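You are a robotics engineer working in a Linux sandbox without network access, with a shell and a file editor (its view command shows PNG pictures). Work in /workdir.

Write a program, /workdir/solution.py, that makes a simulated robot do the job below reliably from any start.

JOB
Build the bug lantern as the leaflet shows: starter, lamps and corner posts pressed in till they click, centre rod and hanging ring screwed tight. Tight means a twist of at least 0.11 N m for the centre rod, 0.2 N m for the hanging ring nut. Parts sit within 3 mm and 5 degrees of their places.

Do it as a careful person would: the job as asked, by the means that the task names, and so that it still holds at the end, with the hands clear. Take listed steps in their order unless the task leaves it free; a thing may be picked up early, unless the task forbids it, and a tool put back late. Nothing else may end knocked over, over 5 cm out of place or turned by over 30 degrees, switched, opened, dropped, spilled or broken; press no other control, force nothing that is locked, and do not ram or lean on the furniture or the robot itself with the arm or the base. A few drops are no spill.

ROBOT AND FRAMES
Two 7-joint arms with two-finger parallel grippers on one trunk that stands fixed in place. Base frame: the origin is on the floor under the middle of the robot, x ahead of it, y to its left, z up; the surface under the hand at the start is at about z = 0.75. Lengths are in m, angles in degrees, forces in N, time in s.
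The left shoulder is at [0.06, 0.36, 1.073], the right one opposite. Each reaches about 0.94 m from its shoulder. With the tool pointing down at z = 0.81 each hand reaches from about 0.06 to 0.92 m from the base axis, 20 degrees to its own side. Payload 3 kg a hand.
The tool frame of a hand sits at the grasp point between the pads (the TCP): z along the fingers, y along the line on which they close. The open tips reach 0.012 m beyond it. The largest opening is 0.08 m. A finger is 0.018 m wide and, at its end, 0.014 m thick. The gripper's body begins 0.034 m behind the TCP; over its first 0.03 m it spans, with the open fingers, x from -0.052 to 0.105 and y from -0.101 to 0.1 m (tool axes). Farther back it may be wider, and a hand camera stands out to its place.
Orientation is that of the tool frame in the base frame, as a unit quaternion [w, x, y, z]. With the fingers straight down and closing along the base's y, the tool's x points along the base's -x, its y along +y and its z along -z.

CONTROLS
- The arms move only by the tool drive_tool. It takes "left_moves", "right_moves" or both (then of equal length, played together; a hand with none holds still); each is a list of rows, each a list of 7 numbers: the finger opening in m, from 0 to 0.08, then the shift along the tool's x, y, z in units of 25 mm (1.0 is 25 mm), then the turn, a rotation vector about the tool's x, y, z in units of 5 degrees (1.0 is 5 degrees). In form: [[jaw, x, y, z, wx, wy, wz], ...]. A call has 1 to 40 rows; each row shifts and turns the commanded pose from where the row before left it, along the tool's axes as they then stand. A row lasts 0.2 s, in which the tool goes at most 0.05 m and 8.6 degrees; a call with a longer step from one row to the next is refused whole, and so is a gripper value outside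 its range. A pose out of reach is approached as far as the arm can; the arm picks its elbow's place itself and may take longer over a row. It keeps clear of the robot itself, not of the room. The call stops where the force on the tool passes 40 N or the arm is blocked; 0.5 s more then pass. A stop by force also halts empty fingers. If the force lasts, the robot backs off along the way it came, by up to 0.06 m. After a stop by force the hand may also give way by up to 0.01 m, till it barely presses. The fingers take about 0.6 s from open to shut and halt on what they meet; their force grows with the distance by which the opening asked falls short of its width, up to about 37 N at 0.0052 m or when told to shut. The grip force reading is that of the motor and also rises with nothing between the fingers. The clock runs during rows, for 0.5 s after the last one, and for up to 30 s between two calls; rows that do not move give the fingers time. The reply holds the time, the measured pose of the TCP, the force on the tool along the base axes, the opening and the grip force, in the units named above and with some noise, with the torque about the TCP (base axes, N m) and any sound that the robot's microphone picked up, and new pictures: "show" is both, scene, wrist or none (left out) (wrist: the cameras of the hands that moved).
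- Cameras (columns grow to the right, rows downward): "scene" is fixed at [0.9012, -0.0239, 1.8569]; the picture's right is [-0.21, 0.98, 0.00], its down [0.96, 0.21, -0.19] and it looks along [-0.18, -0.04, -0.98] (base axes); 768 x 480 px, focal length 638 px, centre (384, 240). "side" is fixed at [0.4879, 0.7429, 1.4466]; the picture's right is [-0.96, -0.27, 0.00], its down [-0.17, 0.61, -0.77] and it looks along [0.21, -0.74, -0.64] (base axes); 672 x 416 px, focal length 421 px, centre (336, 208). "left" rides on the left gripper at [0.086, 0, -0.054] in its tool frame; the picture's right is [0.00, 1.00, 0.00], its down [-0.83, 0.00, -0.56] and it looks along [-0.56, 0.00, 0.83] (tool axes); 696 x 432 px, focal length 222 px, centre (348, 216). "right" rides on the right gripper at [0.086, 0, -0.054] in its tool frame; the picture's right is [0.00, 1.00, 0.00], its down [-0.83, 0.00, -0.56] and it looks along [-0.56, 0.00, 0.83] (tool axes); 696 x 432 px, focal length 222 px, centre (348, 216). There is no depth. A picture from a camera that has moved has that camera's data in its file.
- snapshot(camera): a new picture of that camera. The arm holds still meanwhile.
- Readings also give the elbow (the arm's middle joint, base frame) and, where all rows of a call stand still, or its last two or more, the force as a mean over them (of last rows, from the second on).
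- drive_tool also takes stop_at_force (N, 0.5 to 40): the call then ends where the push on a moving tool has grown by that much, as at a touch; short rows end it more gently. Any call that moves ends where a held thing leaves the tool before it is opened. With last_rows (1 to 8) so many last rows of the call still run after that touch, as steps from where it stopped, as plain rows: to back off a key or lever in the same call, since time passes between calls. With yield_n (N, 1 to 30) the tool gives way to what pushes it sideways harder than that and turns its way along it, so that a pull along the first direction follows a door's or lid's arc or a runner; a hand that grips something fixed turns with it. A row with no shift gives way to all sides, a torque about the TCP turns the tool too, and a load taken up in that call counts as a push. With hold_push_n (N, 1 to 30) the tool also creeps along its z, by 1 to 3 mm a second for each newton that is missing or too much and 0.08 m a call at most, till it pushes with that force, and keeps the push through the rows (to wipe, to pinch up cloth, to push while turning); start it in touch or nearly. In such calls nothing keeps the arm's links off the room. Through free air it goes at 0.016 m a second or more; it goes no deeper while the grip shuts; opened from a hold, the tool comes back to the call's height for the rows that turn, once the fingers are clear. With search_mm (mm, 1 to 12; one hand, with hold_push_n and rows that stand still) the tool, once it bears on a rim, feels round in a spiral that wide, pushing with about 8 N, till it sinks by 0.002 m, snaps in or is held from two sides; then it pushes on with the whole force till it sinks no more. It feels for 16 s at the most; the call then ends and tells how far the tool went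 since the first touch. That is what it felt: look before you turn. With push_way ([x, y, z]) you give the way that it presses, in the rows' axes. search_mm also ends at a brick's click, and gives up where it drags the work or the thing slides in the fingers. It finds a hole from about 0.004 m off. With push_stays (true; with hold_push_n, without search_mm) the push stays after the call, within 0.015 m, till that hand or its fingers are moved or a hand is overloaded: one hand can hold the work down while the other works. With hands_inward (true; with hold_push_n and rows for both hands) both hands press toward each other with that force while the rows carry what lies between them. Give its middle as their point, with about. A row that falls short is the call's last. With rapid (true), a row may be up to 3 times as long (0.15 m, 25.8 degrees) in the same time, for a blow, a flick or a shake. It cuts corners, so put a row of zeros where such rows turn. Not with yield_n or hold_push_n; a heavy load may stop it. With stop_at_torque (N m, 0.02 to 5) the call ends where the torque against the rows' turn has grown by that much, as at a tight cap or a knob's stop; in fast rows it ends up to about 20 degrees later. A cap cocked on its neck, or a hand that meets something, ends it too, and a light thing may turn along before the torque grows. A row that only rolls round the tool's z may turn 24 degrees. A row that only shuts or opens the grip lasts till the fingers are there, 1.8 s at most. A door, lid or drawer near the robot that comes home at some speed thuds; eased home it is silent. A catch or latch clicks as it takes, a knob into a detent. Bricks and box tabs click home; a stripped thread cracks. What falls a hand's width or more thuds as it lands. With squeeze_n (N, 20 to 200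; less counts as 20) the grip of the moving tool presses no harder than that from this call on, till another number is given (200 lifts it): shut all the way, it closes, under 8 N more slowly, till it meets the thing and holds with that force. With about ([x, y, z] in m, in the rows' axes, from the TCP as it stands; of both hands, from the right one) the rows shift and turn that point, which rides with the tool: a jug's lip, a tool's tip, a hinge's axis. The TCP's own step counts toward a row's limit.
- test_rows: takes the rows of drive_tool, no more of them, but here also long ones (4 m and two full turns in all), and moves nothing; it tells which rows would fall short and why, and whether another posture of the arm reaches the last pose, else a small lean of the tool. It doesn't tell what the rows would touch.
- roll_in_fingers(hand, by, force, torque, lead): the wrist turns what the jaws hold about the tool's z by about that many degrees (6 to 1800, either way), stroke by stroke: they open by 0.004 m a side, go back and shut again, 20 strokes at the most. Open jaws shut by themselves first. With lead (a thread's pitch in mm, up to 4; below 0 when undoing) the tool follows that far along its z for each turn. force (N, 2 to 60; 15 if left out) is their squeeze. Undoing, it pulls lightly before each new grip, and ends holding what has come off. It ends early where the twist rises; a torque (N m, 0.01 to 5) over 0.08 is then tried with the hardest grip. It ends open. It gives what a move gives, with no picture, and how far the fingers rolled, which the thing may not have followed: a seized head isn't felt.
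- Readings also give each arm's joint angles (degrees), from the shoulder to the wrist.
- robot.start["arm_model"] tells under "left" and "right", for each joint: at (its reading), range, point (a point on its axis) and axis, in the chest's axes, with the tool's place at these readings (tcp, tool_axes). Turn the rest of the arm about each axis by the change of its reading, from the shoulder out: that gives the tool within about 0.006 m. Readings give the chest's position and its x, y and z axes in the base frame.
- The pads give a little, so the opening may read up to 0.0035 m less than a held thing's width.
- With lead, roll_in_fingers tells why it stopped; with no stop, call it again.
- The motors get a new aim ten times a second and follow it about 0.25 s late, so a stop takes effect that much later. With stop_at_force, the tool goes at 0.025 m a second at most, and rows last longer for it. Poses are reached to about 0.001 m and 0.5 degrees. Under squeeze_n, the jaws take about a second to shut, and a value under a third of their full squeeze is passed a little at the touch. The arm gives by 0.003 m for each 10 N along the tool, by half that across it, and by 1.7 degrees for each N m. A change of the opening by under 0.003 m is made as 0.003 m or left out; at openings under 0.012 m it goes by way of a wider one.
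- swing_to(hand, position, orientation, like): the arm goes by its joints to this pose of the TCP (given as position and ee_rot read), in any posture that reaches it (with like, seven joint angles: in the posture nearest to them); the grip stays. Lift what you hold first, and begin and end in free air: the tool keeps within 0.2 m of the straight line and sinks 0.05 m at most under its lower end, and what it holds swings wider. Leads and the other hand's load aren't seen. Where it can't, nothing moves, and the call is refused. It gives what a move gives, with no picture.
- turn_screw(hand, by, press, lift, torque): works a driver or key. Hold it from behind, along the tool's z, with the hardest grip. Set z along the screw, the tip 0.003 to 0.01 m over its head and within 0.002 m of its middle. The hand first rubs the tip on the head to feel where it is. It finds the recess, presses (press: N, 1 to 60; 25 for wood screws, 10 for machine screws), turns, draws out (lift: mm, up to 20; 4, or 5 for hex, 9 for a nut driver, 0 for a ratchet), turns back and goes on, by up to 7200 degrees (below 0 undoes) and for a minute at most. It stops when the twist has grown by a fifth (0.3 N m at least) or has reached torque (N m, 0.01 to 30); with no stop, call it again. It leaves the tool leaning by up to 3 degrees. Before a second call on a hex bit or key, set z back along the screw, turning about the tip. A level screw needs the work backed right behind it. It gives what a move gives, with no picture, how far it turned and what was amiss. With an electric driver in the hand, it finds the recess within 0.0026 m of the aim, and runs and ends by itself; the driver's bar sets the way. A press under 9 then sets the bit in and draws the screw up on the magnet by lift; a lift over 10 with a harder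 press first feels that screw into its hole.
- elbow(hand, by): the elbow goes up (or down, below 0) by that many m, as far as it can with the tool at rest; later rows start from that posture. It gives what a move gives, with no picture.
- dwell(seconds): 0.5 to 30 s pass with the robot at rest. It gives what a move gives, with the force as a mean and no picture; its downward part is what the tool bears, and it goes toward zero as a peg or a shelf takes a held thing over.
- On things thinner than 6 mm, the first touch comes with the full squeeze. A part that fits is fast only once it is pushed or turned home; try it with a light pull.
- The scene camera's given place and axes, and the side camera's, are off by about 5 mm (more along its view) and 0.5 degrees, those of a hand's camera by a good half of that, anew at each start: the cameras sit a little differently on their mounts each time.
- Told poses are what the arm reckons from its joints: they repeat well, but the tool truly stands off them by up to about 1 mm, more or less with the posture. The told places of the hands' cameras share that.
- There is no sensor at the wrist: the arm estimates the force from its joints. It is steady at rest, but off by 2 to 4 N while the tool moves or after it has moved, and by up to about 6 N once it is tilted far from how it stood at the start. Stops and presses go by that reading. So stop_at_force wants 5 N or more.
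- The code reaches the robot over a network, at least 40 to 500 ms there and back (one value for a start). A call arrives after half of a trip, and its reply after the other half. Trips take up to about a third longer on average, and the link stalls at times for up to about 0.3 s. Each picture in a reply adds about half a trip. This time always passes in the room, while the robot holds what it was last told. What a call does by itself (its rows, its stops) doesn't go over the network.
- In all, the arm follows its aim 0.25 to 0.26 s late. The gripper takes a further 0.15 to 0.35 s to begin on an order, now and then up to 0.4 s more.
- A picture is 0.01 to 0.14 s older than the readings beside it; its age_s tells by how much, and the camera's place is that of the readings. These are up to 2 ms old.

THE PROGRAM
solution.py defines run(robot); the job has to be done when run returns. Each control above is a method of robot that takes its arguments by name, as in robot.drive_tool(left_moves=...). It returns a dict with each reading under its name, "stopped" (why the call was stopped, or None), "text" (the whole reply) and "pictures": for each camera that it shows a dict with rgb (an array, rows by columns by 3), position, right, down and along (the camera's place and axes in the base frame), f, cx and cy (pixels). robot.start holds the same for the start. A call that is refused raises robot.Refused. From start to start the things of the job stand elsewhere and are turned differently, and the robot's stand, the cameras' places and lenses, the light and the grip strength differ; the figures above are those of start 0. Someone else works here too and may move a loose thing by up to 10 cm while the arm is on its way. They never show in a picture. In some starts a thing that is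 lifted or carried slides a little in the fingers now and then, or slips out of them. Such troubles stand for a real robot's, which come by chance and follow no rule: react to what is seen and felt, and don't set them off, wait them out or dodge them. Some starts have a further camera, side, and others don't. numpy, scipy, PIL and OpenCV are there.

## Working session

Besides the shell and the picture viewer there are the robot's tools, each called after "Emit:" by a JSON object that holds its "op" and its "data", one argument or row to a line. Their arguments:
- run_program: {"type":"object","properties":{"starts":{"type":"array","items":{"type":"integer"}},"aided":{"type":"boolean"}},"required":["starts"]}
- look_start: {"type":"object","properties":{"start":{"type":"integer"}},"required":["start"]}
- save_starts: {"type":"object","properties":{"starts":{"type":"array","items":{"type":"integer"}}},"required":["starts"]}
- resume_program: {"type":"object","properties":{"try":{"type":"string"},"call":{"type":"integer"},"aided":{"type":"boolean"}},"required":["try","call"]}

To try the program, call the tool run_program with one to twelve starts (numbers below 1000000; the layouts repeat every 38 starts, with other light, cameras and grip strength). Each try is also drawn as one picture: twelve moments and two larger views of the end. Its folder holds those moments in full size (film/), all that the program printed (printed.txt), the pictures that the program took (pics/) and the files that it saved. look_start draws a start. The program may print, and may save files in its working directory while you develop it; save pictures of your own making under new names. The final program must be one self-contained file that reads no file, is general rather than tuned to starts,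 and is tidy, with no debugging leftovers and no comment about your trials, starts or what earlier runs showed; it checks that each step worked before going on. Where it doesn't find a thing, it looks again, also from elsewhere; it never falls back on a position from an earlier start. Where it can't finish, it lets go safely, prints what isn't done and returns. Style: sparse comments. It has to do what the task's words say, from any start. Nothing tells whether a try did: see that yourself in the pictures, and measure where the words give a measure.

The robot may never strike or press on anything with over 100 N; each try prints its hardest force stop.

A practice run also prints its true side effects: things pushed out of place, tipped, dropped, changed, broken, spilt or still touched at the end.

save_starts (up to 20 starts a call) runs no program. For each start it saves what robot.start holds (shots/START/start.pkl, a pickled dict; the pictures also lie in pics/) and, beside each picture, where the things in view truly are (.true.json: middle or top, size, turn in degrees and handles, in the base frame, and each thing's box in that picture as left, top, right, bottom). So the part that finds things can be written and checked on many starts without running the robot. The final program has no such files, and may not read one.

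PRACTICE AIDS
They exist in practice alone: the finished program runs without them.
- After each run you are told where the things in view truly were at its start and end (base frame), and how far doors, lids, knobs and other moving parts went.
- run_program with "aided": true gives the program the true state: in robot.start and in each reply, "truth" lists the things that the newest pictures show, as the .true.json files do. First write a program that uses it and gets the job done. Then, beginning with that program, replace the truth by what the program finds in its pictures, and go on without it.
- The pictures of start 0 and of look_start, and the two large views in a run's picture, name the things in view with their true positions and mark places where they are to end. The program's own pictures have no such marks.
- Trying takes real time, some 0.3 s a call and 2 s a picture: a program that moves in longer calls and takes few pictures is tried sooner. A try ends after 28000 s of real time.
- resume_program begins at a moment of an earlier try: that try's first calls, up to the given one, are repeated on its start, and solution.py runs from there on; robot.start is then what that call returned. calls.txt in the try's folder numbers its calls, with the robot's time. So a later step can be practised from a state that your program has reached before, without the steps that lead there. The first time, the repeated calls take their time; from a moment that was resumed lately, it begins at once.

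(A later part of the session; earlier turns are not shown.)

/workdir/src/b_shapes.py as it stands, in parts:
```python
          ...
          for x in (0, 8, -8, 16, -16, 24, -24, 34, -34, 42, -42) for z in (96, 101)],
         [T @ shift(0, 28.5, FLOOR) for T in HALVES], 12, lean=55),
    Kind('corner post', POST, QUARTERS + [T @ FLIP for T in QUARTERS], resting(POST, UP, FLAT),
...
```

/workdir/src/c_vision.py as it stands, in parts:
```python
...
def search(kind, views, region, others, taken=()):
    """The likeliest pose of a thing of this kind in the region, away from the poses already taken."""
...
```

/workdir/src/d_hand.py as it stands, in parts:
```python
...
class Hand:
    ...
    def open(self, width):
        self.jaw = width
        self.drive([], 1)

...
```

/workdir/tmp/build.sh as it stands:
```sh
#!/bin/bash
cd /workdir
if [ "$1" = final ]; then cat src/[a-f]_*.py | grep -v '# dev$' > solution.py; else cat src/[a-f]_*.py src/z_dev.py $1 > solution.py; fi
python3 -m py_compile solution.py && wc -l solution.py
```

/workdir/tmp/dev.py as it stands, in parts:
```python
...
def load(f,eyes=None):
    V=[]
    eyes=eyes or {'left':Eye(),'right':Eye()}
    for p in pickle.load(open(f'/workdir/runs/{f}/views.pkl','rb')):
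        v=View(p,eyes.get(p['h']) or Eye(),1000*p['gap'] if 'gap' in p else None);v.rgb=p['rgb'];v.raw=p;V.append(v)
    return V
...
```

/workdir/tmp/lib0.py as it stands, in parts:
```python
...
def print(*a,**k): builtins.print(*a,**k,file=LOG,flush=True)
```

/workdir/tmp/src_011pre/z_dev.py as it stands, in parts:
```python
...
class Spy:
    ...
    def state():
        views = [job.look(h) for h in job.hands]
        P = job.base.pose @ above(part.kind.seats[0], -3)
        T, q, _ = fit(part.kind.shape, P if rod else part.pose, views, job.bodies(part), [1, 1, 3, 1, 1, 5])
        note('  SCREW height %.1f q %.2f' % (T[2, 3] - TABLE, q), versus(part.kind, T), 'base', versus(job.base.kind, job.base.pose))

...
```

```bash
cd /workdir/tmp; ls ../runs/011_start77; cat > t58.py <<'EOF'
import pickle,glob,sys,numpy as np
np.set_printoptions(precision=1,suppress=True,linewidth=200)
SEAT={'centre rod':[(0,0,110)],'lamp starter':[(0,-48,47)],'violet lamp':[(34,0,82.5),(-34,0,82.5)],'wire grid':[(0,28.5,80),(0,-28.5,80)],'corner post':[(a,b,90) for a in(66,-66) for b in(66,-66)],'guard panel':[(66,0,96),(-66,0,96),(0,66,96),(0,-66,96)],'lantern roof':[(0,0,162)]}
for d in sorted(glob.glob('../runs/%s_start*'%sys.argv[1])):
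    f=open(d+'/views.pkl','rb');last=[]
    while True:
        try: last=(last+[pickle.load(f)['truth']])[-3:]
        except Exception: break
    T=max(last[::-1],key=len);b=[t for t in T if t['name']=='bug lantern base']
    if not b: print(d,'no base');continue
    b=b[0];a=np.radians(b['yaw']);R=np.array([[np.cos(a),np.sin(a)],[-np.sin(a),np.cos(a)]]);out={}
    for t in T:
        if t['name'] in SEAT:
            p=1000*np.array(t['centre']);p[:2]=R@(p[:2]-1000*np.array(b['centre'][:2]));p[2]-=750
            e=min((p-s for s in SEAT[t['name']]),key=np.linalg.norm)
            out.setdefault(t['name'].split()[-1],[]).append((np.linalg.norm(e),t['tilt']%180 if t['tilt']<170 else 180-t['tilt'],(t['yaw']-b['yaw']+45)%90-45))
    print(d[12:],' '.join('%s %.1f/%d/%d'%(k,max(x[0] for x in v),max(x[1] for x in v),0 if k in('rod','starter') else max(abs(x[2]) for x in v)) for k,v in out.items()))
EOF
python3 t58.py 011; python3 t58.py 010
```

```text
calls.txt
film
film.png
log.txt
pics
printed.txt
solution.py
views.pkl
start40 panel 1.6/0/0 grid 1.2/0/0 roof 2.0/0/0 post 0.9/0/1 lamp 348.0/92/14 starter 0.3/0/0 rod 0.0/0/0
start42 panel 1.2/0/0 grid 1.0/0/1 roof 2.0/0/0 post 1.2/0/1 lamp 0.8/0/1 starter 0.8/0/0 rod 0.0/0/0
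start45 panel 2.4/0/1 grid 2.7/3/0 roof 2.0/0/1 post 1.8/0/1 lamp 1.2/0/1 starter 0.8/0/0 rod 0.0/0/0
start51 panel 1.6/0/0 grid 3.7/3/0 roof 1.4/0/0 post 0.6/0/0 lamp 1.1/0/1 starter 0.3/0/0 rod 0.0/0/0
start53 panel 1.0/0/1 grid 1.3/0/1 roof 1.4/0/0 post 1.3/0/2 lamp 62323.4/80/45 starter 0.6/0/0 rod 0.0/0/0
start59 panel 1.5/0/1 grid 2.5/3/0 roof 1.4/0/0 post 1.2/0/0 lamp 0.8/0/1 starter 0.2/0/0 rod 0.0/0/0
start66 panel 1.5/0/0 grid 1.6/0/0 roof 1.0/0/1 post 0.8/0/1 lamp 340.5/92/1 starter 0.5/0/0 rod 1.4/0/0
start67 panel 1.3/0/1 grid 2.9/3/0 roof 0.0/0/1 post 0.6/0/0 lamp 0.8/0/1 starter 0.4/0/0 rod 0.0/0/0
start68 panel 1.8/0/0 grid 2.8/3/0 roof 1.0/0/0 post 0.9/0/1 lamp 1.1/0/0 starter 0.7/0/0 rod 0.0/0/0
start71 panel 1.4/0/1 grid 2.6/3/0 roof 2.2/0/0 post 0.9/0/0 lamp 0.8/0/0 starter 0.4/0/0 rod 0.0/0/0
start76 panel 1.7/0/0 grid 3.5/3/0 roof 1.0/0/0 post 1.2/0/1 lamp 1.0/0/1 starter 1.1/0/0 rod 0.0/0/0
start77 panel 1.6/0/1 grid 1.0/0/1 roof 1.4/0/1 post 1.2/0/1 lamp 0.7/0/0 starter 0.7/0/0 rod 0.0/0/0
start304 panel 354.0/0/10 grid 219.1/0/10 roof 262.2/0/10 post 325.8/0/10 lamp 415.8/92/28 starter 405.7/0/0 rod 329.2/0/0
start305 panel 1.4/0/1 grid 1.8/3/0 roof 0.0/0/0 post 1.3/0/0 lamp 0.9/0/0 starter 0.9/0/0 rod 0.0/0/0
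start307 panel 339.4/0/1 grid 199.2/0/1 roof 259.2/0/1 post 332.0/0/1 lamp 404.4/92/21 starter 413.4/0/0 rod 350.4/0/0
start308 panel 354.6/0/2 grid 212.8/0/2 roof 248.3/0/2 post 345.9/0/2 lamp 453.1/92/14 starter 401.3/0/0 rod 333.1/0/0
start309 panel 198.6/71/21 grid 188.6/4/20 roof 2.2/0/0 post 0.7/0/2 lamp 364.3/0/39 starter 0.3/0/0 rod 0.0/0/0
start311 panel 363.5/0/12 grid 211.7/0/12 roof 246.0/0/14 post 335.9/0/12 lamp 400.2/92/35 starter 424.1/0/0 rod 327.2/0/0
start317 panel 359.7/0/3 grid 217.3/0/3 roof 248.7/0/4 post 352.1/0/3 lamp 439.7/92/12 starter 403.3/0/0 rod 330.6/0/0
start318 panel 347.5/0/8 grid 182.7/0/8 roof 254.5/0/8 post 328.8/0/8 lamp 471.0/92/28 starter 459.9/0/0 rod 338.6/0/0
start326 panel 1.0/0/0 grid 0.5/0/0 roof 1.4/0/0 post 1.0/0/1 lamp 0.5/0/1 starter 1.0/0/0 rod 0.0/0/0
start332 panel 1.6/0/0 grid 0.5/0/0 roof 0.0/0/0 post 0.4/0/0 lamp 0.5/0/1 starter 0.3/0/0 rod 0.0/0/0
start333 panel 358.2/0/1 grid 218.2/0/1 roof 263.1/0/0 post 336.0/0/1 lamp 454.4/92/4 starter 410.5/0/0 rod 315.3/0/0
start340 panel 341.4/0/7 grid 204.3/0/7 roof 261.2/0/7 post 322.1/0/7 lamp 407.0/0/15 starter 409.1/0/0 rod 343.2/0/0
```

```bash
cd /workdir/tmp; cat > t59.py <<'EOF'
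import pickle,glob,sys,numpy as np,re
np.set_printoptions(precision=1,suppress=True,linewidth=200)
for d in sorted(sum((glob.glob('../runs/%s'%a) for a in sys.argv[1:]),[])):
    f=open(d+'/views.pkl','rb');ev=[];state={}
    L=[l for l in open(d+'/log.txt') if ' PLACE ' in l or ' DONE ' in l]
    while True:
        try: r=pickle.load(f)
        except Exception: break
        T=r['truth'];b=[t for t in T if t['name']=='bug lantern base']
        if not b: continue
        b=b[0];a=np.radians(b['yaw']);R=np.array([[np.cos(a),np.sin(a)],[-np.sin(a),np.cos(a)]])
        for t in T:
            if t['name']=='wire grid':
                p=1000*np.array(t['centre']);p[:2]=R@(p[:2]-1000*np.array(b['centre'][:2]))
                if abs(p[0])<8 and abs(abs(p[1])-28.5)<8 and p[2]<833:
                    k=p[1]>0
                    if state.get(k)!=t['tilt']:
                        state[k]=t['tilt'];last=[l for l in L if float(l.split()[1])<=r['t']+.6][-1].split()
                        ev.append('%s%d(%.1f,%.1f)@%s %s'%('+' if k else '-',t['tilt'],p[0],abs(p[1])-28.5,last[3][0],last[5 if last[4] in('wire','corner','guard','hanging') else 4]))
    print(d[12:],[re.search(r'early (\d).*lean (\d+) room ([\d.]+)',l).groups() for l in L if 'PLACE wire' in l],' '.join(ev))
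EOF
python3 t59.py '011*' 010_start305 010_start326 010_start332; grep -h 'PICK wire' ../runs/011_start{51,76,42}/log.txt | sed -E 's/ +/ /g' | cut -c1-170
```

```text
start305 [('7', '30', '1.4'), ('7', '30', '1.4')] +0(0.0,-0.5)@D grid -3(0.9,-1.5)@D grid +3(0.2,-1.2)@D ring -2(0.2,1.8)@D ring
start326 [('7', '30', '1.6'), ('7', '30', '1.4')] -0(1.0,0.5)@D grid +0(-0.0,0.5)@D grid
start332 [('7', '30', '1.4'), ('4', '30', '0.7')] -3(0.1,-1.5)@D grid +0(0.0,0.5)@D grid -0(-0.0,0.5)@P roof
start40 [('0', '0', '11.4'), ('0', '0', '11.6')] +2(0.2,-1.3)@D grid -0(0.0,0.7)@D grid +0(0.1,-0.3)@D post +2(-0.2,1.6)@D panel +0(-0.0,0.7)@D ring +1(-0.0,0.7)@D ring -1(0.9,-0.4)@D ring +0(-0.0,0.7)@D ring -0(1.0,0.6)@D ring
start42 [('7', '30', '1.2'), ('7', '30', '1.4')] +0(0.4,0.8)@D grid -0(0.6,0.6)@D grid
start45 [('7', '30', '1.6'), ('7', '30', '1.5')] +3(0.2,3.6)@D grid -2(0.4,-1.4)@D grid -0(0.5,0.6)@D post
start51 [('7', '30', '1.3'), ('7', '30', '1.7')] +0(-0.5,0.6)@D grid -0(0.5,0.6)@D grid +3(-0.3,-2.4)@D grid -2(0.7,2.6)@D grid -3(0.7,2.6)@D post +0(-0.6,1.6)@D post
start53 [('0', '0', '12.0'), ('0', '0', '11.4')] +0(-0.6,0.6)@D grid -0(-0.4,0.8)@D grid
start59 [('7', '30', '1.6'), ('7', '30', '1.3')] -0(0.5,0.5)@D grid +2(0.6,-1.4)@D grid +3(0.6,-2.4)@D post
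start66 [('0', '0', '11.7'), ('0', '0', '11.7')] -0(0.5,0.5)@D grid +0(0.5,0.5)@D grid
start67 [('7', '30', '1.8'), ('7', '30', '1.1')] +3(0.2,2.8)@D grid -2(0.1,1.9)@D grid
start68 [('7', '30', '1.4'), ('4', '30', '0.7')] +0(-0.0,0.6)@D grid -0(-1.0,0.6)@D grid +3(0.2,-2.4)@D grid -3(-0.8,2.6)@D grid
start71 [('7', '30', '1.7'), ('7', '30', '1.7')] +3(0.4,2.6)@P grid -3(0.2,2.6)@D grid -0(-0.0,-0.4)@D post
start76 [('7', '30', '1.1'), ('7', '30', '1.1')] +0(0.6,0.6)@D grid -0(0.3,0.3)@D grid +3(0.5,3.8)@D panel
start77 [('7', '30', '1.7'), ('4', '30', '0.7')] +0(0.1,-0.2)@D grid -0(-0.9,0.9)@D grid
 2343 762 255 PICK wire grid left spot(-16,96,w3) at [-16. 0. 96.] along [ 50. 0. -87.] x [-87. 0. -50.] skew 0 drag None cost 12.1 lean 30 [ 28. 33. -16. 121. -16. -2. 3
 2483 806 259 PICK wire grid left spot(-16,96,w3) at [-16. 0. 96.] along [ 50. -0. -87.] x [87. -0. 50.] skew 0 drag None cost 12.4 lean 30 [ 34. 35. -18. 117. -18. 1. -1
 2188 706 200 PICK wire grid left spot(16,96,w3) at [16. 0. 96.] along [-50. 0. -87.] x [-87. 0. 50.] skew 0 drag None cost 11.1 lean 30 [11. 51. 2. 71. 5. 87. 11.]
 2313 750 205 PICK wire grid left spot(16,96,w3) at [16. -0. 96.] along [-50. 0. -87.] x [-87. 0. 50.] skew 0 drag None cost 11.7 lean 30 [14. 54. 2. 65. 6. 89. 15.]
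 2003 678 188 PICK wire grid left spot(-16,96,w3) at [-16. 0. 96.] along [ 50. 0. -87.] x [-87. 0. -50.] skew 0 drag None cost 12.0 lean 30 [ 28. 33. -16. 121. -16. -2. 3
 2152 723 194 PICK wire grid left spot(-16,96,w3) at [-16. -0. 96.] along [ 50. -0. -87.] x [87. -0. 50.] skew 0 drag None cost 12.4 lean 30 [ 34. 35. -18. 117. -19. 1. -
```

```bash
cd /workdir/tmp; cat > t60.py <<'EOF'
import pickle,glob,sys,numpy as np
np.set_printoptions(precision=2,suppress=True,linewidth=200)
out={}
for d in sorted(glob.glob('../runs/011_start*')):
    f=open(d+'/views.pkl','rb');rec=[]
    while True:
        try: rec.append(pickle.load(f)['truth'])
        except Exception: break
    for T in rec[-25::4]:
        b=[t for t in T if t['name']=='bug lantern base']
        if not b: continue
        b=b[0];a=np.radians(b['yaw']);R=np.array([[np.cos(a),np.sin(a)],[-np.sin(a),np.cos(a)]])
        for t in T:
            p=1000*np.array(t['centre']);p[:2]=R@(p[:2]-1000*np.array(b['centre'][:2]));p[2]-=750
            if abs(p[:2]).max()<75 and t['tilt']%180==0: out.setdefault(t['name'],[]).append([*sorted(abs(p[:2])),p[2]])
for k,v in out.items(): print(k,len(v),np.median(v,0),np.mean(v,0))
EOF
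python3 t60.py; sed -i 's/\[T @ shift(0, 28.5, FLOOR) for T in HALVES\]/[T @ shift(0, 29, FLOOR) for T in HALVES]/' ../src/b_shapes.py; ./build.sh
```

```text
bug lantern base 84 [ 0.  0. 23.] [ 0.    0.   23.01]
guard panel 331 [ 0.68 66.1  96.  ] [ 0.73 66.01 96.01]
wire grid 101 [ 0.49 29.15 80.  ] [ 0.46 29.07 80.01]
lantern roof 75 [  0.17   1.   162.  ] [  0.36   1.17 163.6 ]
corner post 336 [65.5  66.54 90.  ] [65.62 66.44 90.01]
violet lamp 147 [ 0.38 34.06 83.  ] [ 0.42 33.96 83.  ]
lamp starter 84 [ 0.36 48.09 47.  ] [ 0.41 47.99 47.01]
centre rod 84 [  0.   0. 110.] [  0.     0.04 110.04]
1972 solution.py
```

Emit:
{"op": "run_program", "data": {
  "starts": [78,104,98,82,103,81,80,110,101,85,90,113],
  "aided": true
}}

```text
start 78: the program ran to its end; ended at 665 s after 240 calls; force stops 0; side effects: none; picture: runs/012_start78/film.png
truly, at the start (base frame, m): bug lantern base middle [0.732, 0.065, 0.773], turned -91.0 degrees; guard panel middle [0.668, 0.458, 0.806], turned 0.0 degrees; guard panel middle [0.668, 0.408, 0.806], turned 0.0 degrees; guard panel middle [0.668, 0.358, 0.806], turned 0.0 degrees; guard panel middle [0.668, 0.308, 0.806], turned 0.0 degrees; wire grid middle [0.668, 0.254, 0.804], turned 0.0 degrees; wire grid middle [0.668, 0.204, 0.804], turned 0.0 degrees; lantern roof middle [0.678, -0.172, 0.772], turned 0.0 degrees; corner post middle [0.795, 0.21, 0.814], turned 0.0 degrees; corner post middle [0.795, 0.29, 0.814], turned 0.0 degrees; corner post middle [0.795, 0.37, 0.814], turned 0.0 degrees; corner post middle [0.795, 0.45, 0.814], turned 0.0 degrees; violet lamp middle [0.902, -0.394, 0.758], turned 48.0 degrees; violet lamp middle [0.916, -0.192, 0.758], turned 70.0 degrees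; lamp starter middle [0.612, -0.365, 0.771], turned 0.0 degrees; centre rod middle [0.797, -0.286, 0.834], turned 0.0 degrees
truly, at the end (base frame, m): bug lantern base middle [0.651, 0.044, 0.773], turned -90.0 degrees; guard panel middle [0.668, 0.458, 0.806], turned 0.0 degrees; guard panel middle [0.668, 0.408, 0.806], turned 0.0 degrees; guard panel middle [0.668, 0.358, 0.806], turned 0.0 degrees; guard panel middle [0.668, 0.308, 0.806], turned 0.0 degrees; wire grid middle [0.668, 0.254, 0.804], turned 0.0 degrees; wire grid middle [0.668, 0.204, 0.804], turned 0.0 degrees; lantern roof middle [0.657, -0.216, 0.772], turned -10.0 degrees; corner post middle [0.795, 0.21, 0.814], turned 0.0 degrees; corner post middle [0.795, 0.29, 0.814], turned 0.0 degrees; corner post middle [0.795, 0.37, 0.814], turned 0.0 degrees; corner post middle [0.795, 0.45, 0.814], turned 0.0 degrees; violet lamp middle [0.902, -0.394, 0.758], turned 48.0 degrees; violet lamp middle [0.916, -0.192, 0.758], turned 70.0 degrees; lamp starter middle [0.579, -0.388, 0.771], turned -9.0 degrees; centre rod middle [0.678, -0.322, 0.763], turned 79.0 degrees

start 104: the program ran to its end; ended at 1274 s after 638 calls; force stops 0; side effects: none; picture: runs/012_start104/film.png
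truly, at the start (base frame, m): bug lantern base middle [0.729, 0.001, 0.773], turned -168.0 degrees; guard panel middle [0.718, 0.408, 0.806], turned 0.0 degrees; guard panel middle [0.718, 0.358, 0.806], turned 0.0 degrees; guard panel middle [0.718, 0.308, 0.806], turned 0.0 degrees; guard panel middle [0.718, 0.258, 0.806], turned 0.0 degrees; wire grid middle [0.718, 0.204, 0.804], turned 0.0 degrees; wire grid middle [0.718, 0.154, 0.804], turned 0.0 degrees; lantern roof middle [0.732, -0.224, 0.772], turned 1.0 degrees; corner post middle [0.845, 0.16, 0.814], turned 0.0 degrees; corner post middle [0.845, 0.24, 0.814], turned 0.0 degrees; corner post middle [0.845, 0.32, 0.814], turned 0.0 degrees; corner post middle [0.845, 0.4, 0.814], turned 0.0 degrees; violet lamp middle [0.925, -0.289, 0.758], turned 87.0 degrees; violet lamp middle [0.957, -0.404, 0.802], turned 54.0 degrees; lamp starter middle [0.669, -0.418, 0.771], turned 1.0 degrees; centre rod middle [0.853, -0.336, 0.834], turned 1.0 degrees
truly, at the end (base frame, m): bug lantern base middle [0.707, -0.003, 0.773], turned 179.0 degrees; guard panel middle [0.641, -0.003, 0.846], turned -91.0 degrees; guard panel middle [0.773, -0.005, 0.846], turned -91.0 degrees; guard panel middle [0.706, -0.07, 0.846], turned -1.0 degrees; guard panel middle [0.709, 0.062, 0.846], turned -1.0 degrees; wire grid middle [0.708, 0.028, 0.83], turned -1.0 degrees; wire grid middle [0.707, -0.032, 0.83], turned -1.0 degrees; lantern roof middle [0.708, -0.005, 0.912], turned -1.0 degrees; corner post middle [0.64, -0.068, 0.84], turned -1.0 degrees; corner post middle [0.772, -0.071, 0.84], turned -1.0 degrees; corner post middle [0.642, 0.064, 0.84], turned -1.0 degrees; corner post middle [0.774, 0.062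, 0.84], turned -1.0 degrees; violet lamp middle [0.673, -0.003, 0.833], turned 180.0 degrees; violet lamp middle [0.741, -0.004, 0.833], turned -1.0 degrees; lamp starter middle [0.708, 0.045, 0.797], turned 42.0 degrees; centre rod middle [0.707, -0.003, 0.86], turned 58.0 degrees

start 98: the program ran to its end; ended at 1218 s after 615 calls; force stops 0; side effects: none; picture: runs/012_start98/film.png
truly, at the start (base frame, m): bug lantern base middle [0.727, -0.009, 0.773], turned 85.0 degrees; guard panel middle [0.718, 0.408, 0.806], turned 0.0 degrees; guard panel middle [0.718, 0.358, 0.806], turned 0.0 degrees; guard panel middle [0.718, 0.308, 0.806], turned 0.0 degrees; guard panel middle [0.718, 0.258, 0.806], turned 0.0 degrees; wire grid middle [0.718, 0.204, 0.804], turned 0.0 degrees; wire grid middle [0.718, 0.154, 0.804], turned 0.0 degrees; lantern roof middle [0.729, -0.217, 0.772], turned 0.0 degrees; corner post middle [0.845, 0.16, 0.814], turned 0.0 degrees; corner post middle [0.845, 0.24, 0.814], turned 0.0 degrees; corner post middle [0.845, 0.32, 0.814], turned 0.0 degrees; corner post middle [0.845, 0.4, 0.814], turned 0.0 degrees; violet lamp middle [0.816, -0.388, 0.806], turned 101.0 degrees; violet lamp middle [0.926, -0.458, 0.758], turned 29.0 degrees; lamp starter middle [0.666, -0.411, 0.771], turned 0.0 degrees; centre rod middle [0.85, -0.329, 0.834], turned 0.0 degrees
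truly, at the end (base frame, m): bug lantern base middle [0.706, 0.0, 0.773], turned 90.0 degrees; guard panel middle [0.639, -0.001, 0.846], turned -89.0 degrees; guard panel middle [0.705, 0.066, 0.846], turned 1.0 degrees; guard panel middle [0.707, -0.066, 0.846], turned 1.0 degrees; guard panel middle [0.771, 0.0, 0.846], turned 90.0 degrees; wire grid middle [0.735, 0.0, 0.83], turned -89.0 degrees; wire grid middle [0.677, 0.0, 0.83], turned -90.0 degrees; lantern roof middle [0.707, 0.001, 0.912], turned 0.0 degrees; corner post middle [0.773, -0.065, 0.84], turned 1.0 degrees; corner post middle [0.641, -0.066, 0.84], turned 0.0 degrees; corner post middle [0.639, 0.066, 0.84], turned 0.0 degrees; corner post middle [0.771, 0.067, 0.84], turned 1.0 degrees; violet lamp middle [0.706, 0.034, 0.833], turned -88.0 degrees; violet lamp middle [0.706, -0.034, 0.833], turned 91.0 degrees; lamp starter middle [0.754, 0.001, 0.797], turned -84.0 degrees; centre rod middle [0.706, 0.001, 0.86], turned 60.0 degrees

start 82: the program ran to its end; ended at 1618 s after 707 calls; force stops 0; side effects: none; picture: runs/012_start82/film.png
truly, at the start (base frame, m): bug lantern base middle [0.688, 0.095, 0.773], turned -96.0 degrees; guard panel middle [0.668, 0.508, 0.806], turned 0.0 degrees; guard panel middle [0.668, 0.458, 0.806], turned 0.0 degrees; guard panel middle [0.668, 0.408, 0.806], turned 0.0 degrees; guard panel middle [0.668, 0.358, 0.806], turned 0.0 degrees; wire grid middle [0.668, 0.304, 0.804], turned 0.0 degrees; wire grid middle [0.668, 0.254, 0.804], turned 0.0 degrees; lantern roof middle [0.685, -0.112, 0.772], turned 0.0 degrees; corner post middle [0.795, 0.26, 0.814], turned 0.0 degrees; corner post middle [0.795, 0.34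, 0.814], turned 0.0 degrees; corner post middle [0.795, 0.42, 0.814], turned 0.0 degrees; corner post middle [0.795, 0.5, 0.814], turned 0.0 degrees; violet lamp middle [0.878, -0.263, 0.802], turned -175.0 degrees; violet lamp middle [0.911, -0.175, 0.758], turned 80.0 degrees; lamp starter middle [0.62, -0.305, 0.771], turned 0.0 degrees; centre rod middle [0.805, -0.225, 0.834], turned 0.0 degrees
truly, at the end (base frame, m): bug lantern base middle [0.659, 0.097, 0.773], turned -93.0 degrees; guard panel middle [0.725, 0.095, 0.846], turned -92.0 degrees; guard panel middle [0.593, 0.1, 0.846], turned -93.0 degrees; guard panel middle [0.662, 0.163, 0.846], turned -2.0 degrees; guard panel middle [0.656, 0.032, 0.846], turned -3.0 degrees; wire grid middle [0.63, 0.098, 0.83], turned 87.0 degrees; wire grid middle [0.688, 0.096, 0.83], turned 87.0 degrees; lantern roof middle [0.66, 0.096, 0.912], turned -2.0 degrees; corner post middle [0.722, 0.028, 0.84], turned -3.0 degrees; corner post middle [0.596, 0.166, 0.84], turned -2.0 degrees; corner post middle [0.59, 0.034, 0.84], turned -3.0 degrees; corner post middle [0.728, 0.16, 0.84], turned -3.0 degrees; violet lamp middle [0.661, 0.131, 0.833], turned 87.0 degrees; violet lamp middle [0.658, 0.063, 0.833], turned -93.0 degrees; lamp starter middle [0.611, 0.099, 0.797], turned 48.0 degrees; centre rod middle [0.659, 0.097, 0.86], turned 57.0 degrees

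start 103: the program ran to its end; ended at 1278 s after 607 calls; force stops 0; side effects: none; picture: runs/012_start103/film.png
truly, at the start (base frame, m): bug lantern base middle [0.693, -0.004, 0.773], turned -81.0 degrees; guard panel middle [0.668, 0.408, 0.806], turned 0.0 degrees; guard panel middle [0.668, 0.358, 0.806], turned 0.0 degrees; guard panel middle [0.668, 0.308, 0.806], turned 0.0 degrees; guard panel middle [0.668, 0.258, 0.806], turned 0.0 degrees; wire grid middle [0.668, 0.204, 0.804], turned 0.0 degrees; wire grid middle [0.668, 0.154, 0.804], turned 0.0 degrees; lantern roof middle [0.685, -0.212, 0.772], turned 0.0 degrees; corner post middle [0.795, 0.16, 0.814], turned 0.0 degrees; corner post middle [0.795, 0.24, 0.814], turned 0.0 degrees; corner post middle [0.795, 0.32, 0.814], turned 0.0 degrees; corner post middle [0.795, 0.4, 0.814], turned 0.0 degrees; violet lamp middle [0.874, -0.292, 0.802], turned 93.0 degrees; violet lamp middle [0.909, -0.395, 0.758], turned 102.0 degrees; lamp starter middle [0.62, -0.405, 0.771], turned 0.0 degrees; centre rod middle [0.805, -0.325, 0.834], turned 0.0 degrees
truly, at the end (base frame, m): bug lantern base middle [0.657, 0.0, 0.773], turned -91.0 degrees; guard panel middle [0.591, 0.002, 0.846], turned -91.0 degrees; guard panel middle [0.659, 0.066, 0.846], turned -1.0 degrees; guard panel middle [0.657, -0.065, 0.846], turned -1.0 degrees; guard panel middle [0.722, -0.001, 0.846], turned 89.0 degrees; wire grid middle [0.686, -0.001, 0.83], turned 89.0 degrees; wire grid middle [0.628, 0.001, 0.83], turned -91.0 degrees; lantern roof middle [0.658, 0.0, 0.912], turned -2.0 degrees; corner post middle [0.722, -0.067, 0.84], turned 0.0 degrees; corner post middle [0.592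, 0.067, 0.84], turned -2.0 degrees; corner post middle [0.59, -0.065, 0.84], turned -1.0 degrees; corner post middle [0.724, 0.065, 0.84], turned -90.0 degrees; violet lamp middle [0.658, 0.034, 0.833], turned 89.0 degrees; violet lamp middle [0.657, -0.034, 0.833], turned -91.0 degrees; lamp starter middle [0.609, 0.001, 0.797], turned 76.0 degrees; centre rod middle [0.657, 0.0, 0.86], turned 59.0 degrees

start 81: the program ran to its end; ended at 1247 s after 585 calls; force stops 0; side effects: none; picture: runs/012_start81/film.png
truly, at the start (base frame, m): bug lantern base middle [0.736, 0.157, 0.773], turned -83.0 degrees; guard panel middle [0.668, 0.558, 0.806], turned 0.0 degrees; guard panel middle [0.668, 0.508, 0.806], turned 0.0 degrees; guard panel middle [0.668, 0.458, 0.806], turned 0.0 degrees; guard panel middle [0.668, 0.408, 0.806], turned 0.0 degrees; wire grid middle [0.668, 0.354, 0.804], turned 0.0 degrees; wire grid middle [0.668, 0.304, 0.804], turned 0.0 degrees; lantern roof middle [0.685, -0.062, 0.772], turned 0.0 degrees; corner post middle [0.795, 0.31, 0.814], turned 0.0 degrees; corner post middle [0.795, 0.39, 0.814], turned 0.0 degrees; corner post middle [0.795, 0.47, 0.814], turned 0.0 degrees; corner post middle [0.795, 0.55, 0.814], turned 0.0 degrees; violet lamp middle [0.895, -0.125, 0.758], turned -97.0 degrees; violet lamp middle [0.878, -0.186, 0.802], turned -118.0 degrees; lamp starter middle [0.62, -0.255, 0.771], turned 0.0 degrees; centre rod middle [0.805, -0.175, 0.834], turned 0.0 degrees
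truly, at the end (base frame, m): bug lantern base middle [0.654, 0.15, 0.773], turned -90.0 degrees; guard panel middle [0.588, 0.15, 0.846], turned -90.0 degrees; guard panel middle [0.653, 0.216, 0.846], turned 0.0 degrees; guard panel middle [0.653, 0.084, 0.846], turned 0.0 degrees; guard panel middle [0.719, 0.151, 0.846], turned -90.0 degrees; wire grid middle [0.68, 0.151, 0.83], turned -90.0 degrees; wire grid middle [0.625, 0.151, 0.83], turned 90.0 degrees; lantern roof middle [0.653, 0.151, 0.912], turned 0.0 degrees; corner post middle [0.72, 0.216, 0.84], turned 0.0 degrees; corner post middle [0.588, 0.216, 0.84], turned -1.0 degrees; corner post middle [0.588, 0.084, 0.84], turned 0.0 degrees; corner post middle [0.72, 0.084, 0.84], turned -90.0 degrees; violet lamp middle [0.654, 0.184, 0.833], turned 90.0 degrees; violet lamp middle [0.654, 0.116, 0.833], turned -90.0 degrees; lamp starter middle [0.606, 0.15, 0.797], turned 140.0 degrees; centre rod middle [0.654, 0.15, 0.86], turned 60.0 degrees

start 80: the program ran to its end; ended at 1385 s after 673 calls; force stops 0; side effects: none; picture: runs/012_start80/film.png
truly, at the start (base frame, m): bug lantern base middle [0.756, -0.008, 0.773], turned -92.0 degrees; guard panel middle [0.718, 0.408, 0.806], turned 0.0 degrees; guard panel middle [0.718, 0.358, 0.806], turned 0.0 degrees; guard panel middle [0.718, 0.308, 0.806], turned 0.0 degrees; guard panel middle [0.718, 0.258, 0.806], turned 0.0 degrees; wire grid middle [0.718, 0.204, 0.804], turned 0.0 degrees; wire grid middle [0.718, 0.154, 0.804], turned 0.0 degrees; lantern roof middle [0.735, -0.212, 0.772], turned 0.0 degrees; corner post middle [0.845, 0.16, 0.814], turned 0.0 degrees; corner post middle [0.845,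 0.24, 0.814], turned 0.0 degrees; corner post middle [0.845, 0.32, 0.814], turned 0.0 degrees; corner post middle [0.845, 0.4, 0.814], turned 0.0 degrees; violet lamp middle [0.797, -0.487, 0.758], turned 175.0 degrees; violet lamp middle [0.953, -0.419, 0.758], turned -78.0 degrees; lamp starter middle [0.67, -0.405, 0.771], turned 0.0 degrees; centre rod middle [0.855, -0.325, 0.834], turned 0.0 degrees
truly, at the end (base frame, m): bug lantern base middle [0.707, 0.001, 0.773], turned -95.0 degrees; guard panel middle [0.64, 0.006, 0.846], turned -95.0 degrees; guard panel middle [0.712, 0.068, 0.846], turned -4.0 degrees; guard panel middle [0.702, -0.065, 0.846], turned -5.0 degrees; guard panel middle [0.773, -0.004, 0.846], turned 85.0 degrees; wire grid middle [0.678, 0.004, 0.83], turned -95.0 degrees; wire grid middle [0.736, -0.001, 0.83], turned -95.0 degrees; lantern roof middle [0.707, 0.0, 0.912], turned -5.0 degrees; corner post middle [0.646, 0.072, 0.84], turned -5.0 degrees; corner post middle [0.636, -0.059, 0.84], turned -5.0 degrees; corner post middle [0.778, 0.062, 0.84], turned -5.0 degrees; corner post middle [0.767, -0.07, 0.84], turned -94.0 degrees; violet lamp middle [0.709, 0.035, 0.833], turned 86.0 degrees; violet lamp middle [0.704, -0.033, 0.833], turned -95.0 degrees; lamp starter middle [0.659, 0.005, 0.797], turned 78.0 degrees; centre rod middle [0.707, 0.001, 0.86], turned 55.0 degrees

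start 110: the program ran to its end; ended at 1312 s after 672 calls; force stops 0; side effects: none; picture: runs/012_start110/film.png
truly, at the start (base frame, m): bug lantern base middle [0.763, 0.048, 0.773], turned -94.0 degrees; guard panel middle [0.668, 0.458, 0.806], turned 0.0 degrees; guard panel middle [0.668, 0.408, 0.806], turned 0.0 degrees; guard panel middle [0.668, 0.358, 0.806], turned 0.0 degrees; guard panel middle [0.668, 0.308, 0.806], turned 0.0 degrees; wire grid middle [0.668, 0.254, 0.804], turned 0.0 degrees; wire grid middle [0.668, 0.204, 0.804], turned 0.0 degrees; lantern roof middle [0.685, -0.162, 0.772], turned 0.0 degrees; corner post middle [0.795, 0.21, 0.814], turned 0.0 degrees; corner post middle [0.795, 0.29, 0.814], turned 0.0 degrees; corner post middle [0.795, 0.37, 0.814], turned 0.0 degrees; corner post middle [0.795, 0.45, 0.814], turned 0.0 degrees; violet lamp middle [0.904, -0.226, 0.758], turned 71.0 degrees; violet lamp middle [0.865, -0.375, 0.758], turned 86.0 degrees; lamp starter middle [0.62, -0.355, 0.771], turned 0.0 degrees; centre rod middle [0.805, -0.275, 0.834], turned 0.0 degrees
truly, at the end (base frame, m): bug lantern base middle [0.657, 0.047, 0.773], turned -92.0 degrees; guard panel middle [0.661, 0.113, 0.846], turned -2.0 degrees; guard panel middle [0.656, -0.019, 0.846], turned -2.0 degrees; guard panel middle [0.592, 0.049, 0.846], turned -92.0 degrees; guard panel middle [0.723, 0.044, 0.846], turned 88.0 degrees; wire grid middle [0.628, 0.047, 0.83], turned 88.0 degrees; wire grid middle [0.687, 0.046, 0.83], turned -92.0 degrees; lantern roof middle [0.658, 0.045, 0.912], turned -2.0 degrees; corner post middle [0.726, 0.11, 0.84], turned -2.0 degrees; corner post middle [0.721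, -0.022, 0.84], turned -2.0 degrees; corner post middle [0.594, 0.115, 0.84], turned -1.0 degrees; corner post middle [0.589, -0.017, 0.84], turned -92.0 degrees; violet lamp middle [0.659, 0.081, 0.833], turned 89.0 degrees; violet lamp middle [0.656, 0.013, 0.833], turned -92.0 degrees; lamp starter middle [0.609, 0.048, 0.797], turned 65.0 degrees; centre rod middle [0.658, 0.046, 0.86], turned 58.0 degrees

start 101: the program ran to its end; ended at 1519 s after 580 calls; force stops 0; side effects: bl right on the floor; bl roof on the floor; bl ring on the floor; picture: runs/012_start101/film.png
truly, at the start (base frame, m): bug lantern base middle [0.712, 0.099, 0.773], turned -92.0 degrees; guard panel middle [0.668, 0.508, 0.806], turned 0.0 degrees; guard panel middle [0.668, 0.458, 0.806], turned 0.0 degrees; guard panel middle [0.668, 0.408, 0.806], turned 0.0 degrees; guard panel middle [0.668, 0.358, 0.806], turned 0.0 degrees; wire grid middle [0.668, 0.304, 0.804], turned 0.0 degrees; wire grid middle [0.668, 0.254, 0.804], turned 0.0 degrees; lantern roof middle [0.667, -0.119, 0.772], turned 4.0 degrees; corner post middle [0.795, 0.26, 0.814], turned 0.0 degrees; corner post middle [0.795, 0.34, 0.814], turned 0.0 degrees; corner post middle [0.795, 0.42, 0.814], turned 0.0 degrees; corner post middle [0.795, 0.5, 0.814], turned 0.0 degrees; violet lamp middle [0.913, -0.193, 0.758], turned -30.0 degrees; violet lamp middle [0.776, -0.363, 0.758], turned 3.0 degrees; lamp starter middle [0.616, -0.316, 0.771], turned 4.0 degrees; centre rod middle [0.795, -0.223, 0.834], turned 4.0 degrees
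truly, at the end (base frame, m): bug lantern base middle [0.649, 0.094, 0.773], turned -91.0 degrees; guard panel middle [0.583, 0.095, 0.846], turned -91.0 degrees; guard panel middle [0.65, 0.161, 0.846], turned -1.0 degrees; guard panel middle [0.648, 0.028, 0.846], turned -1.0 degrees; guard panel middle [0.715, 0.093, 0.846], turned 89.0 degrees; wire grid middle [0.678, 0.094, 0.83], turned 89.0 degrees; wire grid middle [0.62, 0.094, 0.83], turned -91.0 degrees; lantern roof middle [0.173, -0.255, 0.021], turned 105.0 degrees; corner post middle [0.714, 0.027, 0.84], turned -1.0 degrees; corner post middle [0.584, 0.161, 0.84], turned -2.0 degrees; corner post middle [0.582, 0.029, 0.84], turned -1.0 degrees; corner post middle [0.716, 0.159, 0.84], turned -91.0 degrees; violet lamp middle [0.649, 0.06, 0.833], turned -91.0 degrees; violet lamp middle [0.65, 0.128, 0.833], turned 90.0 degrees; lamp starter middle [0.601, 0.095, 0.797], turned 57.0 degrees; centre rod middle [0.649, 0.094, 0.86], turned 59.0 degrees

start 85: the program ran to its end; ended at 1387 s after 666 calls; force stops 0; side effects: none; picture: runs/012_start85/film.png
truly, at the start (base frame, m): bug lantern base middle [0.716, 0.056, 0.773], turned -93.0 degrees; guard panel middle [0.668, 0.458, 0.806], turned 0.0 degrees; guard panel middle [0.668, 0.408, 0.806], turned 0.0 degrees; guard panel middle [0.668, 0.358, 0.806], turned 0.0 degrees; guard panel middle [0.668, 0.308, 0.806], turned 0.0 degrees; wire grid middle [0.668, 0.254, 0.804], turned 0.0 degrees; wire grid middle [0.668, 0.204, 0.804], turned 0.0 degrees; lantern roof middle [0.674, -0.169, 0.772], turned 175.0 degrees; corner post middle [0.795, 0.21, 0.814], turned 0.0 degrees; corner post middle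 [0.795, 0.29, 0.814], turned 0.0 degrees; corner post middle [0.795, 0.37, 0.814], turned 0.0 degrees; corner post middle [0.795, 0.45, 0.814], turned 0.0 degrees; violet lamp middle [0.893, -0.302, 0.758], turned 65.0 degrees; violet lamp middle [0.864, -0.191, 0.758], turned -80.0 degrees; lamp starter middle [0.62, -0.355, 0.771], turned 0.0 degrees; centre rod middle [0.805, -0.275, 0.834], turned 0.0 degrees
truly, at the end (base frame, m): bug lantern base middle [0.657, 0.045, 0.773], turned -92.0 degrees; guard panel middle [0.591, 0.046, 0.846], turned -92.0 degrees; guard panel middle [0.659, 0.11, 0.846], turned -2.0 degrees; guard panel middle [0.655, -0.022, 0.846], turned -2.0 degrees; guard panel middle [0.722, 0.041, 0.846], turned 88.0 degrees; wire grid middle [0.628, 0.045, 0.83], turned 88.0 degrees; wire grid middle [0.686, 0.043, 0.83], turned 88.0 degrees; lantern roof middle [0.657, 0.043, 0.912], turned 178.0 degrees; corner post middle [0.726, 0.108, 0.84], turned -2.0 degrees; corner post middle [0.721, -0.024, 0.84], turned -2.0 degrees; corner post middle [0.594, 0.113, 0.84], turned -2.0 degrees; corner post middle [0.589, -0.019, 0.84], turned -93.0 degrees; violet lamp middle [0.659, 0.079, 0.833], turned 88.0 degrees; violet lamp middle [0.656, 0.011, 0.833], turned -91.0 degrees; lamp starter middle [0.609, 0.046, 0.797], turned 69.0 degrees; centre rod middle [0.657, 0.045, 0.86], turned 58.0 degrees

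start 90: the program ran to its end; ended at 1295 s after 610 calls; force stops 0; side effects: none; picture: runs/012_start90/film.png
truly, at the start (base frame, m): bug lantern base middle [0.71, 0.099, 0.773], turned -172.0 degrees; guard panel middle [0.668, 0.508, 0.806], turned 0.0 degrees; guard panel middle [0.668, 0.458, 0.806], turned 0.0 degrees; guard panel middle [0.668, 0.408, 0.806], turned 0.0 degrees; guard panel middle [0.668, 0.358, 0.806], turned 0.0 degrees; wire grid middle [0.668, 0.304, 0.804], turned 0.0 degrees; wire grid middle [0.668, 0.254, 0.804], turned 0.0 degrees; lantern roof middle [0.685, -0.112, 0.772], turned 0.0 degrees; corner post middle [0.795, 0.26, 0.814], turned 0.0 degrees; corner post middle [0.795, 0.34, 0.814], turned 0.0 degrees; corner post middle [0.795, 0.42, 0.814], turned 0.0 degrees; corner post middle [0.795, 0.5, 0.814], turned 0.0 degrees; violet lamp middle [0.904, -0.234, 0.758], turned -103.0 degrees; violet lamp middle [0.866, -0.345, 0.758], turned -144.0 degrees; lamp starter middle [0.62, -0.305, 0.771], turned 0.0 degrees; centre rod middle [0.805, -0.225, 0.834], turned 0.0 degrees
truly, at the end (base frame, m): bug lantern base middle [0.658, 0.101, 0.773], turned -180.0 degrees; guard panel middle [0.658, 0.166, 0.846], turned 1.0 degrees; guard panel middle [0.592, 0.101, 0.846], turned -90.0 degrees; guard panel middle [0.724, 0.1, 0.846], turned -90.0 degrees; guard panel middle [0.659, 0.035, 0.846], turned 1.0 degrees; wire grid middle [0.658, 0.13, 0.83], turned 1.0 degrees; wire grid middle [0.658, 0.072, 0.83], turned 0.0 degrees; lantern roof middle [0.659, 0.099, 0.912], turned 0.0 degrees; corner post middle [0.725, 0.035, 0.84], turned 1.0 degrees; corner post middle [0.592,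 0.166, 0.84], turned 0.0 degrees; corner post middle [0.593, 0.034, 0.84], turned 1.0 degrees; corner post middle [0.724, 0.167, 0.84], turned 1.0 degrees; violet lamp middle [0.624, 0.1, 0.833], turned -180.0 degrees; violet lamp middle [0.692, 0.101, 0.833], turned 0.0 degrees; lamp starter middle [0.658, 0.149, 0.797], turned 39.0 degrees; centre rod middle [0.658, 0.101, 0.86], turned 60.0 degrees

start 113: the program ran to its end; ended at 1861 s after 756 calls; force stops 7, the hardest at 43 N; side effects: none; picture: runs/012_start113/film.png
truly, at the start (base frame, m): bug lantern base middle [0.713, 0.05, 0.773], turned 79.0 degrees; guard panel middle [0.668, 0.458, 0.806], turned 0.0 degrees; guard panel middle [0.668, 0.408, 0.806], turned 0.0 degrees; guard panel middle [0.668, 0.358, 0.806], turned 0.0 degrees; guard panel middle [0.668, 0.308, 0.806], turned 0.0 degrees; wire grid middle [0.668, 0.254, 0.804], turned 0.0 degrees; wire grid middle [0.668, 0.204, 0.804], turned 0.0 degrees; lantern roof middle [0.685, -0.162, 0.772], turned 0.0 degrees; corner post middle [0.795, 0.21, 0.814], turned 0.0 degrees; corner post middle [0.795, 0.29, 0.814], turned 0.0 degrees; corner post middle [0.795, 0.37, 0.814], turned 0.0 degrees; corner post middle [0.795, 0.45, 0.814], turned 0.0 degrees; violet lamp middle [0.786, -0.38, 0.806], turned 99.0 degrees; violet lamp middle [0.897, -0.326, 0.758], turned -134.0 degrees; lamp starter middle [0.62, -0.355, 0.771], turned 0.0 degrees; centre rod middle [0.805, -0.275, 0.834], turned 0.0 degrees
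truly, at the end (base frame, m): bug lantern base middle [0.654, 0.049, 0.773], turned 87.0 degrees; guard panel middle [0.587, 0.053, 0.846], turned -93.0 degrees; guard panel middle [0.657, 0.116, 0.846], turned -2.0 degrees; guard panel middle [0.708, 0.306, 0.772], turned -1.0 degrees; guard panel middle [0.719, 0.047, 0.846], turned 88.0 degrees; wire grid middle [0.627, 0.05, 0.83], turned 87.0 degrees; wire grid middle [0.68, 0.048, 0.83], turned -93.0 degrees; lantern roof middle [0.685, -0.162, 0.772], turned 0.0 degrees; corner post middle [0.723, 0.112, 0.84], turned -3.0 degrees; corner post middle [0.717, -0.02, 0.84], turned -3.0 degrees; corner post middle [0.591, 0.118, 0.84], turned -3.0 degrees; corner post middle [0.585, -0.014, 0.84], turned -93.0 degrees; violet lamp middle [0.655, 0.083, 0.833], turned -93.0 degrees; violet lamp middle [0.652, 0.015, 0.833], turned -94.0 degrees; lamp starter middle [0.702, 0.047, 0.797], turned -114.0 degrees; centre rod middle [0.654, 0.049, 0.86], turned 58.0 degrees
```

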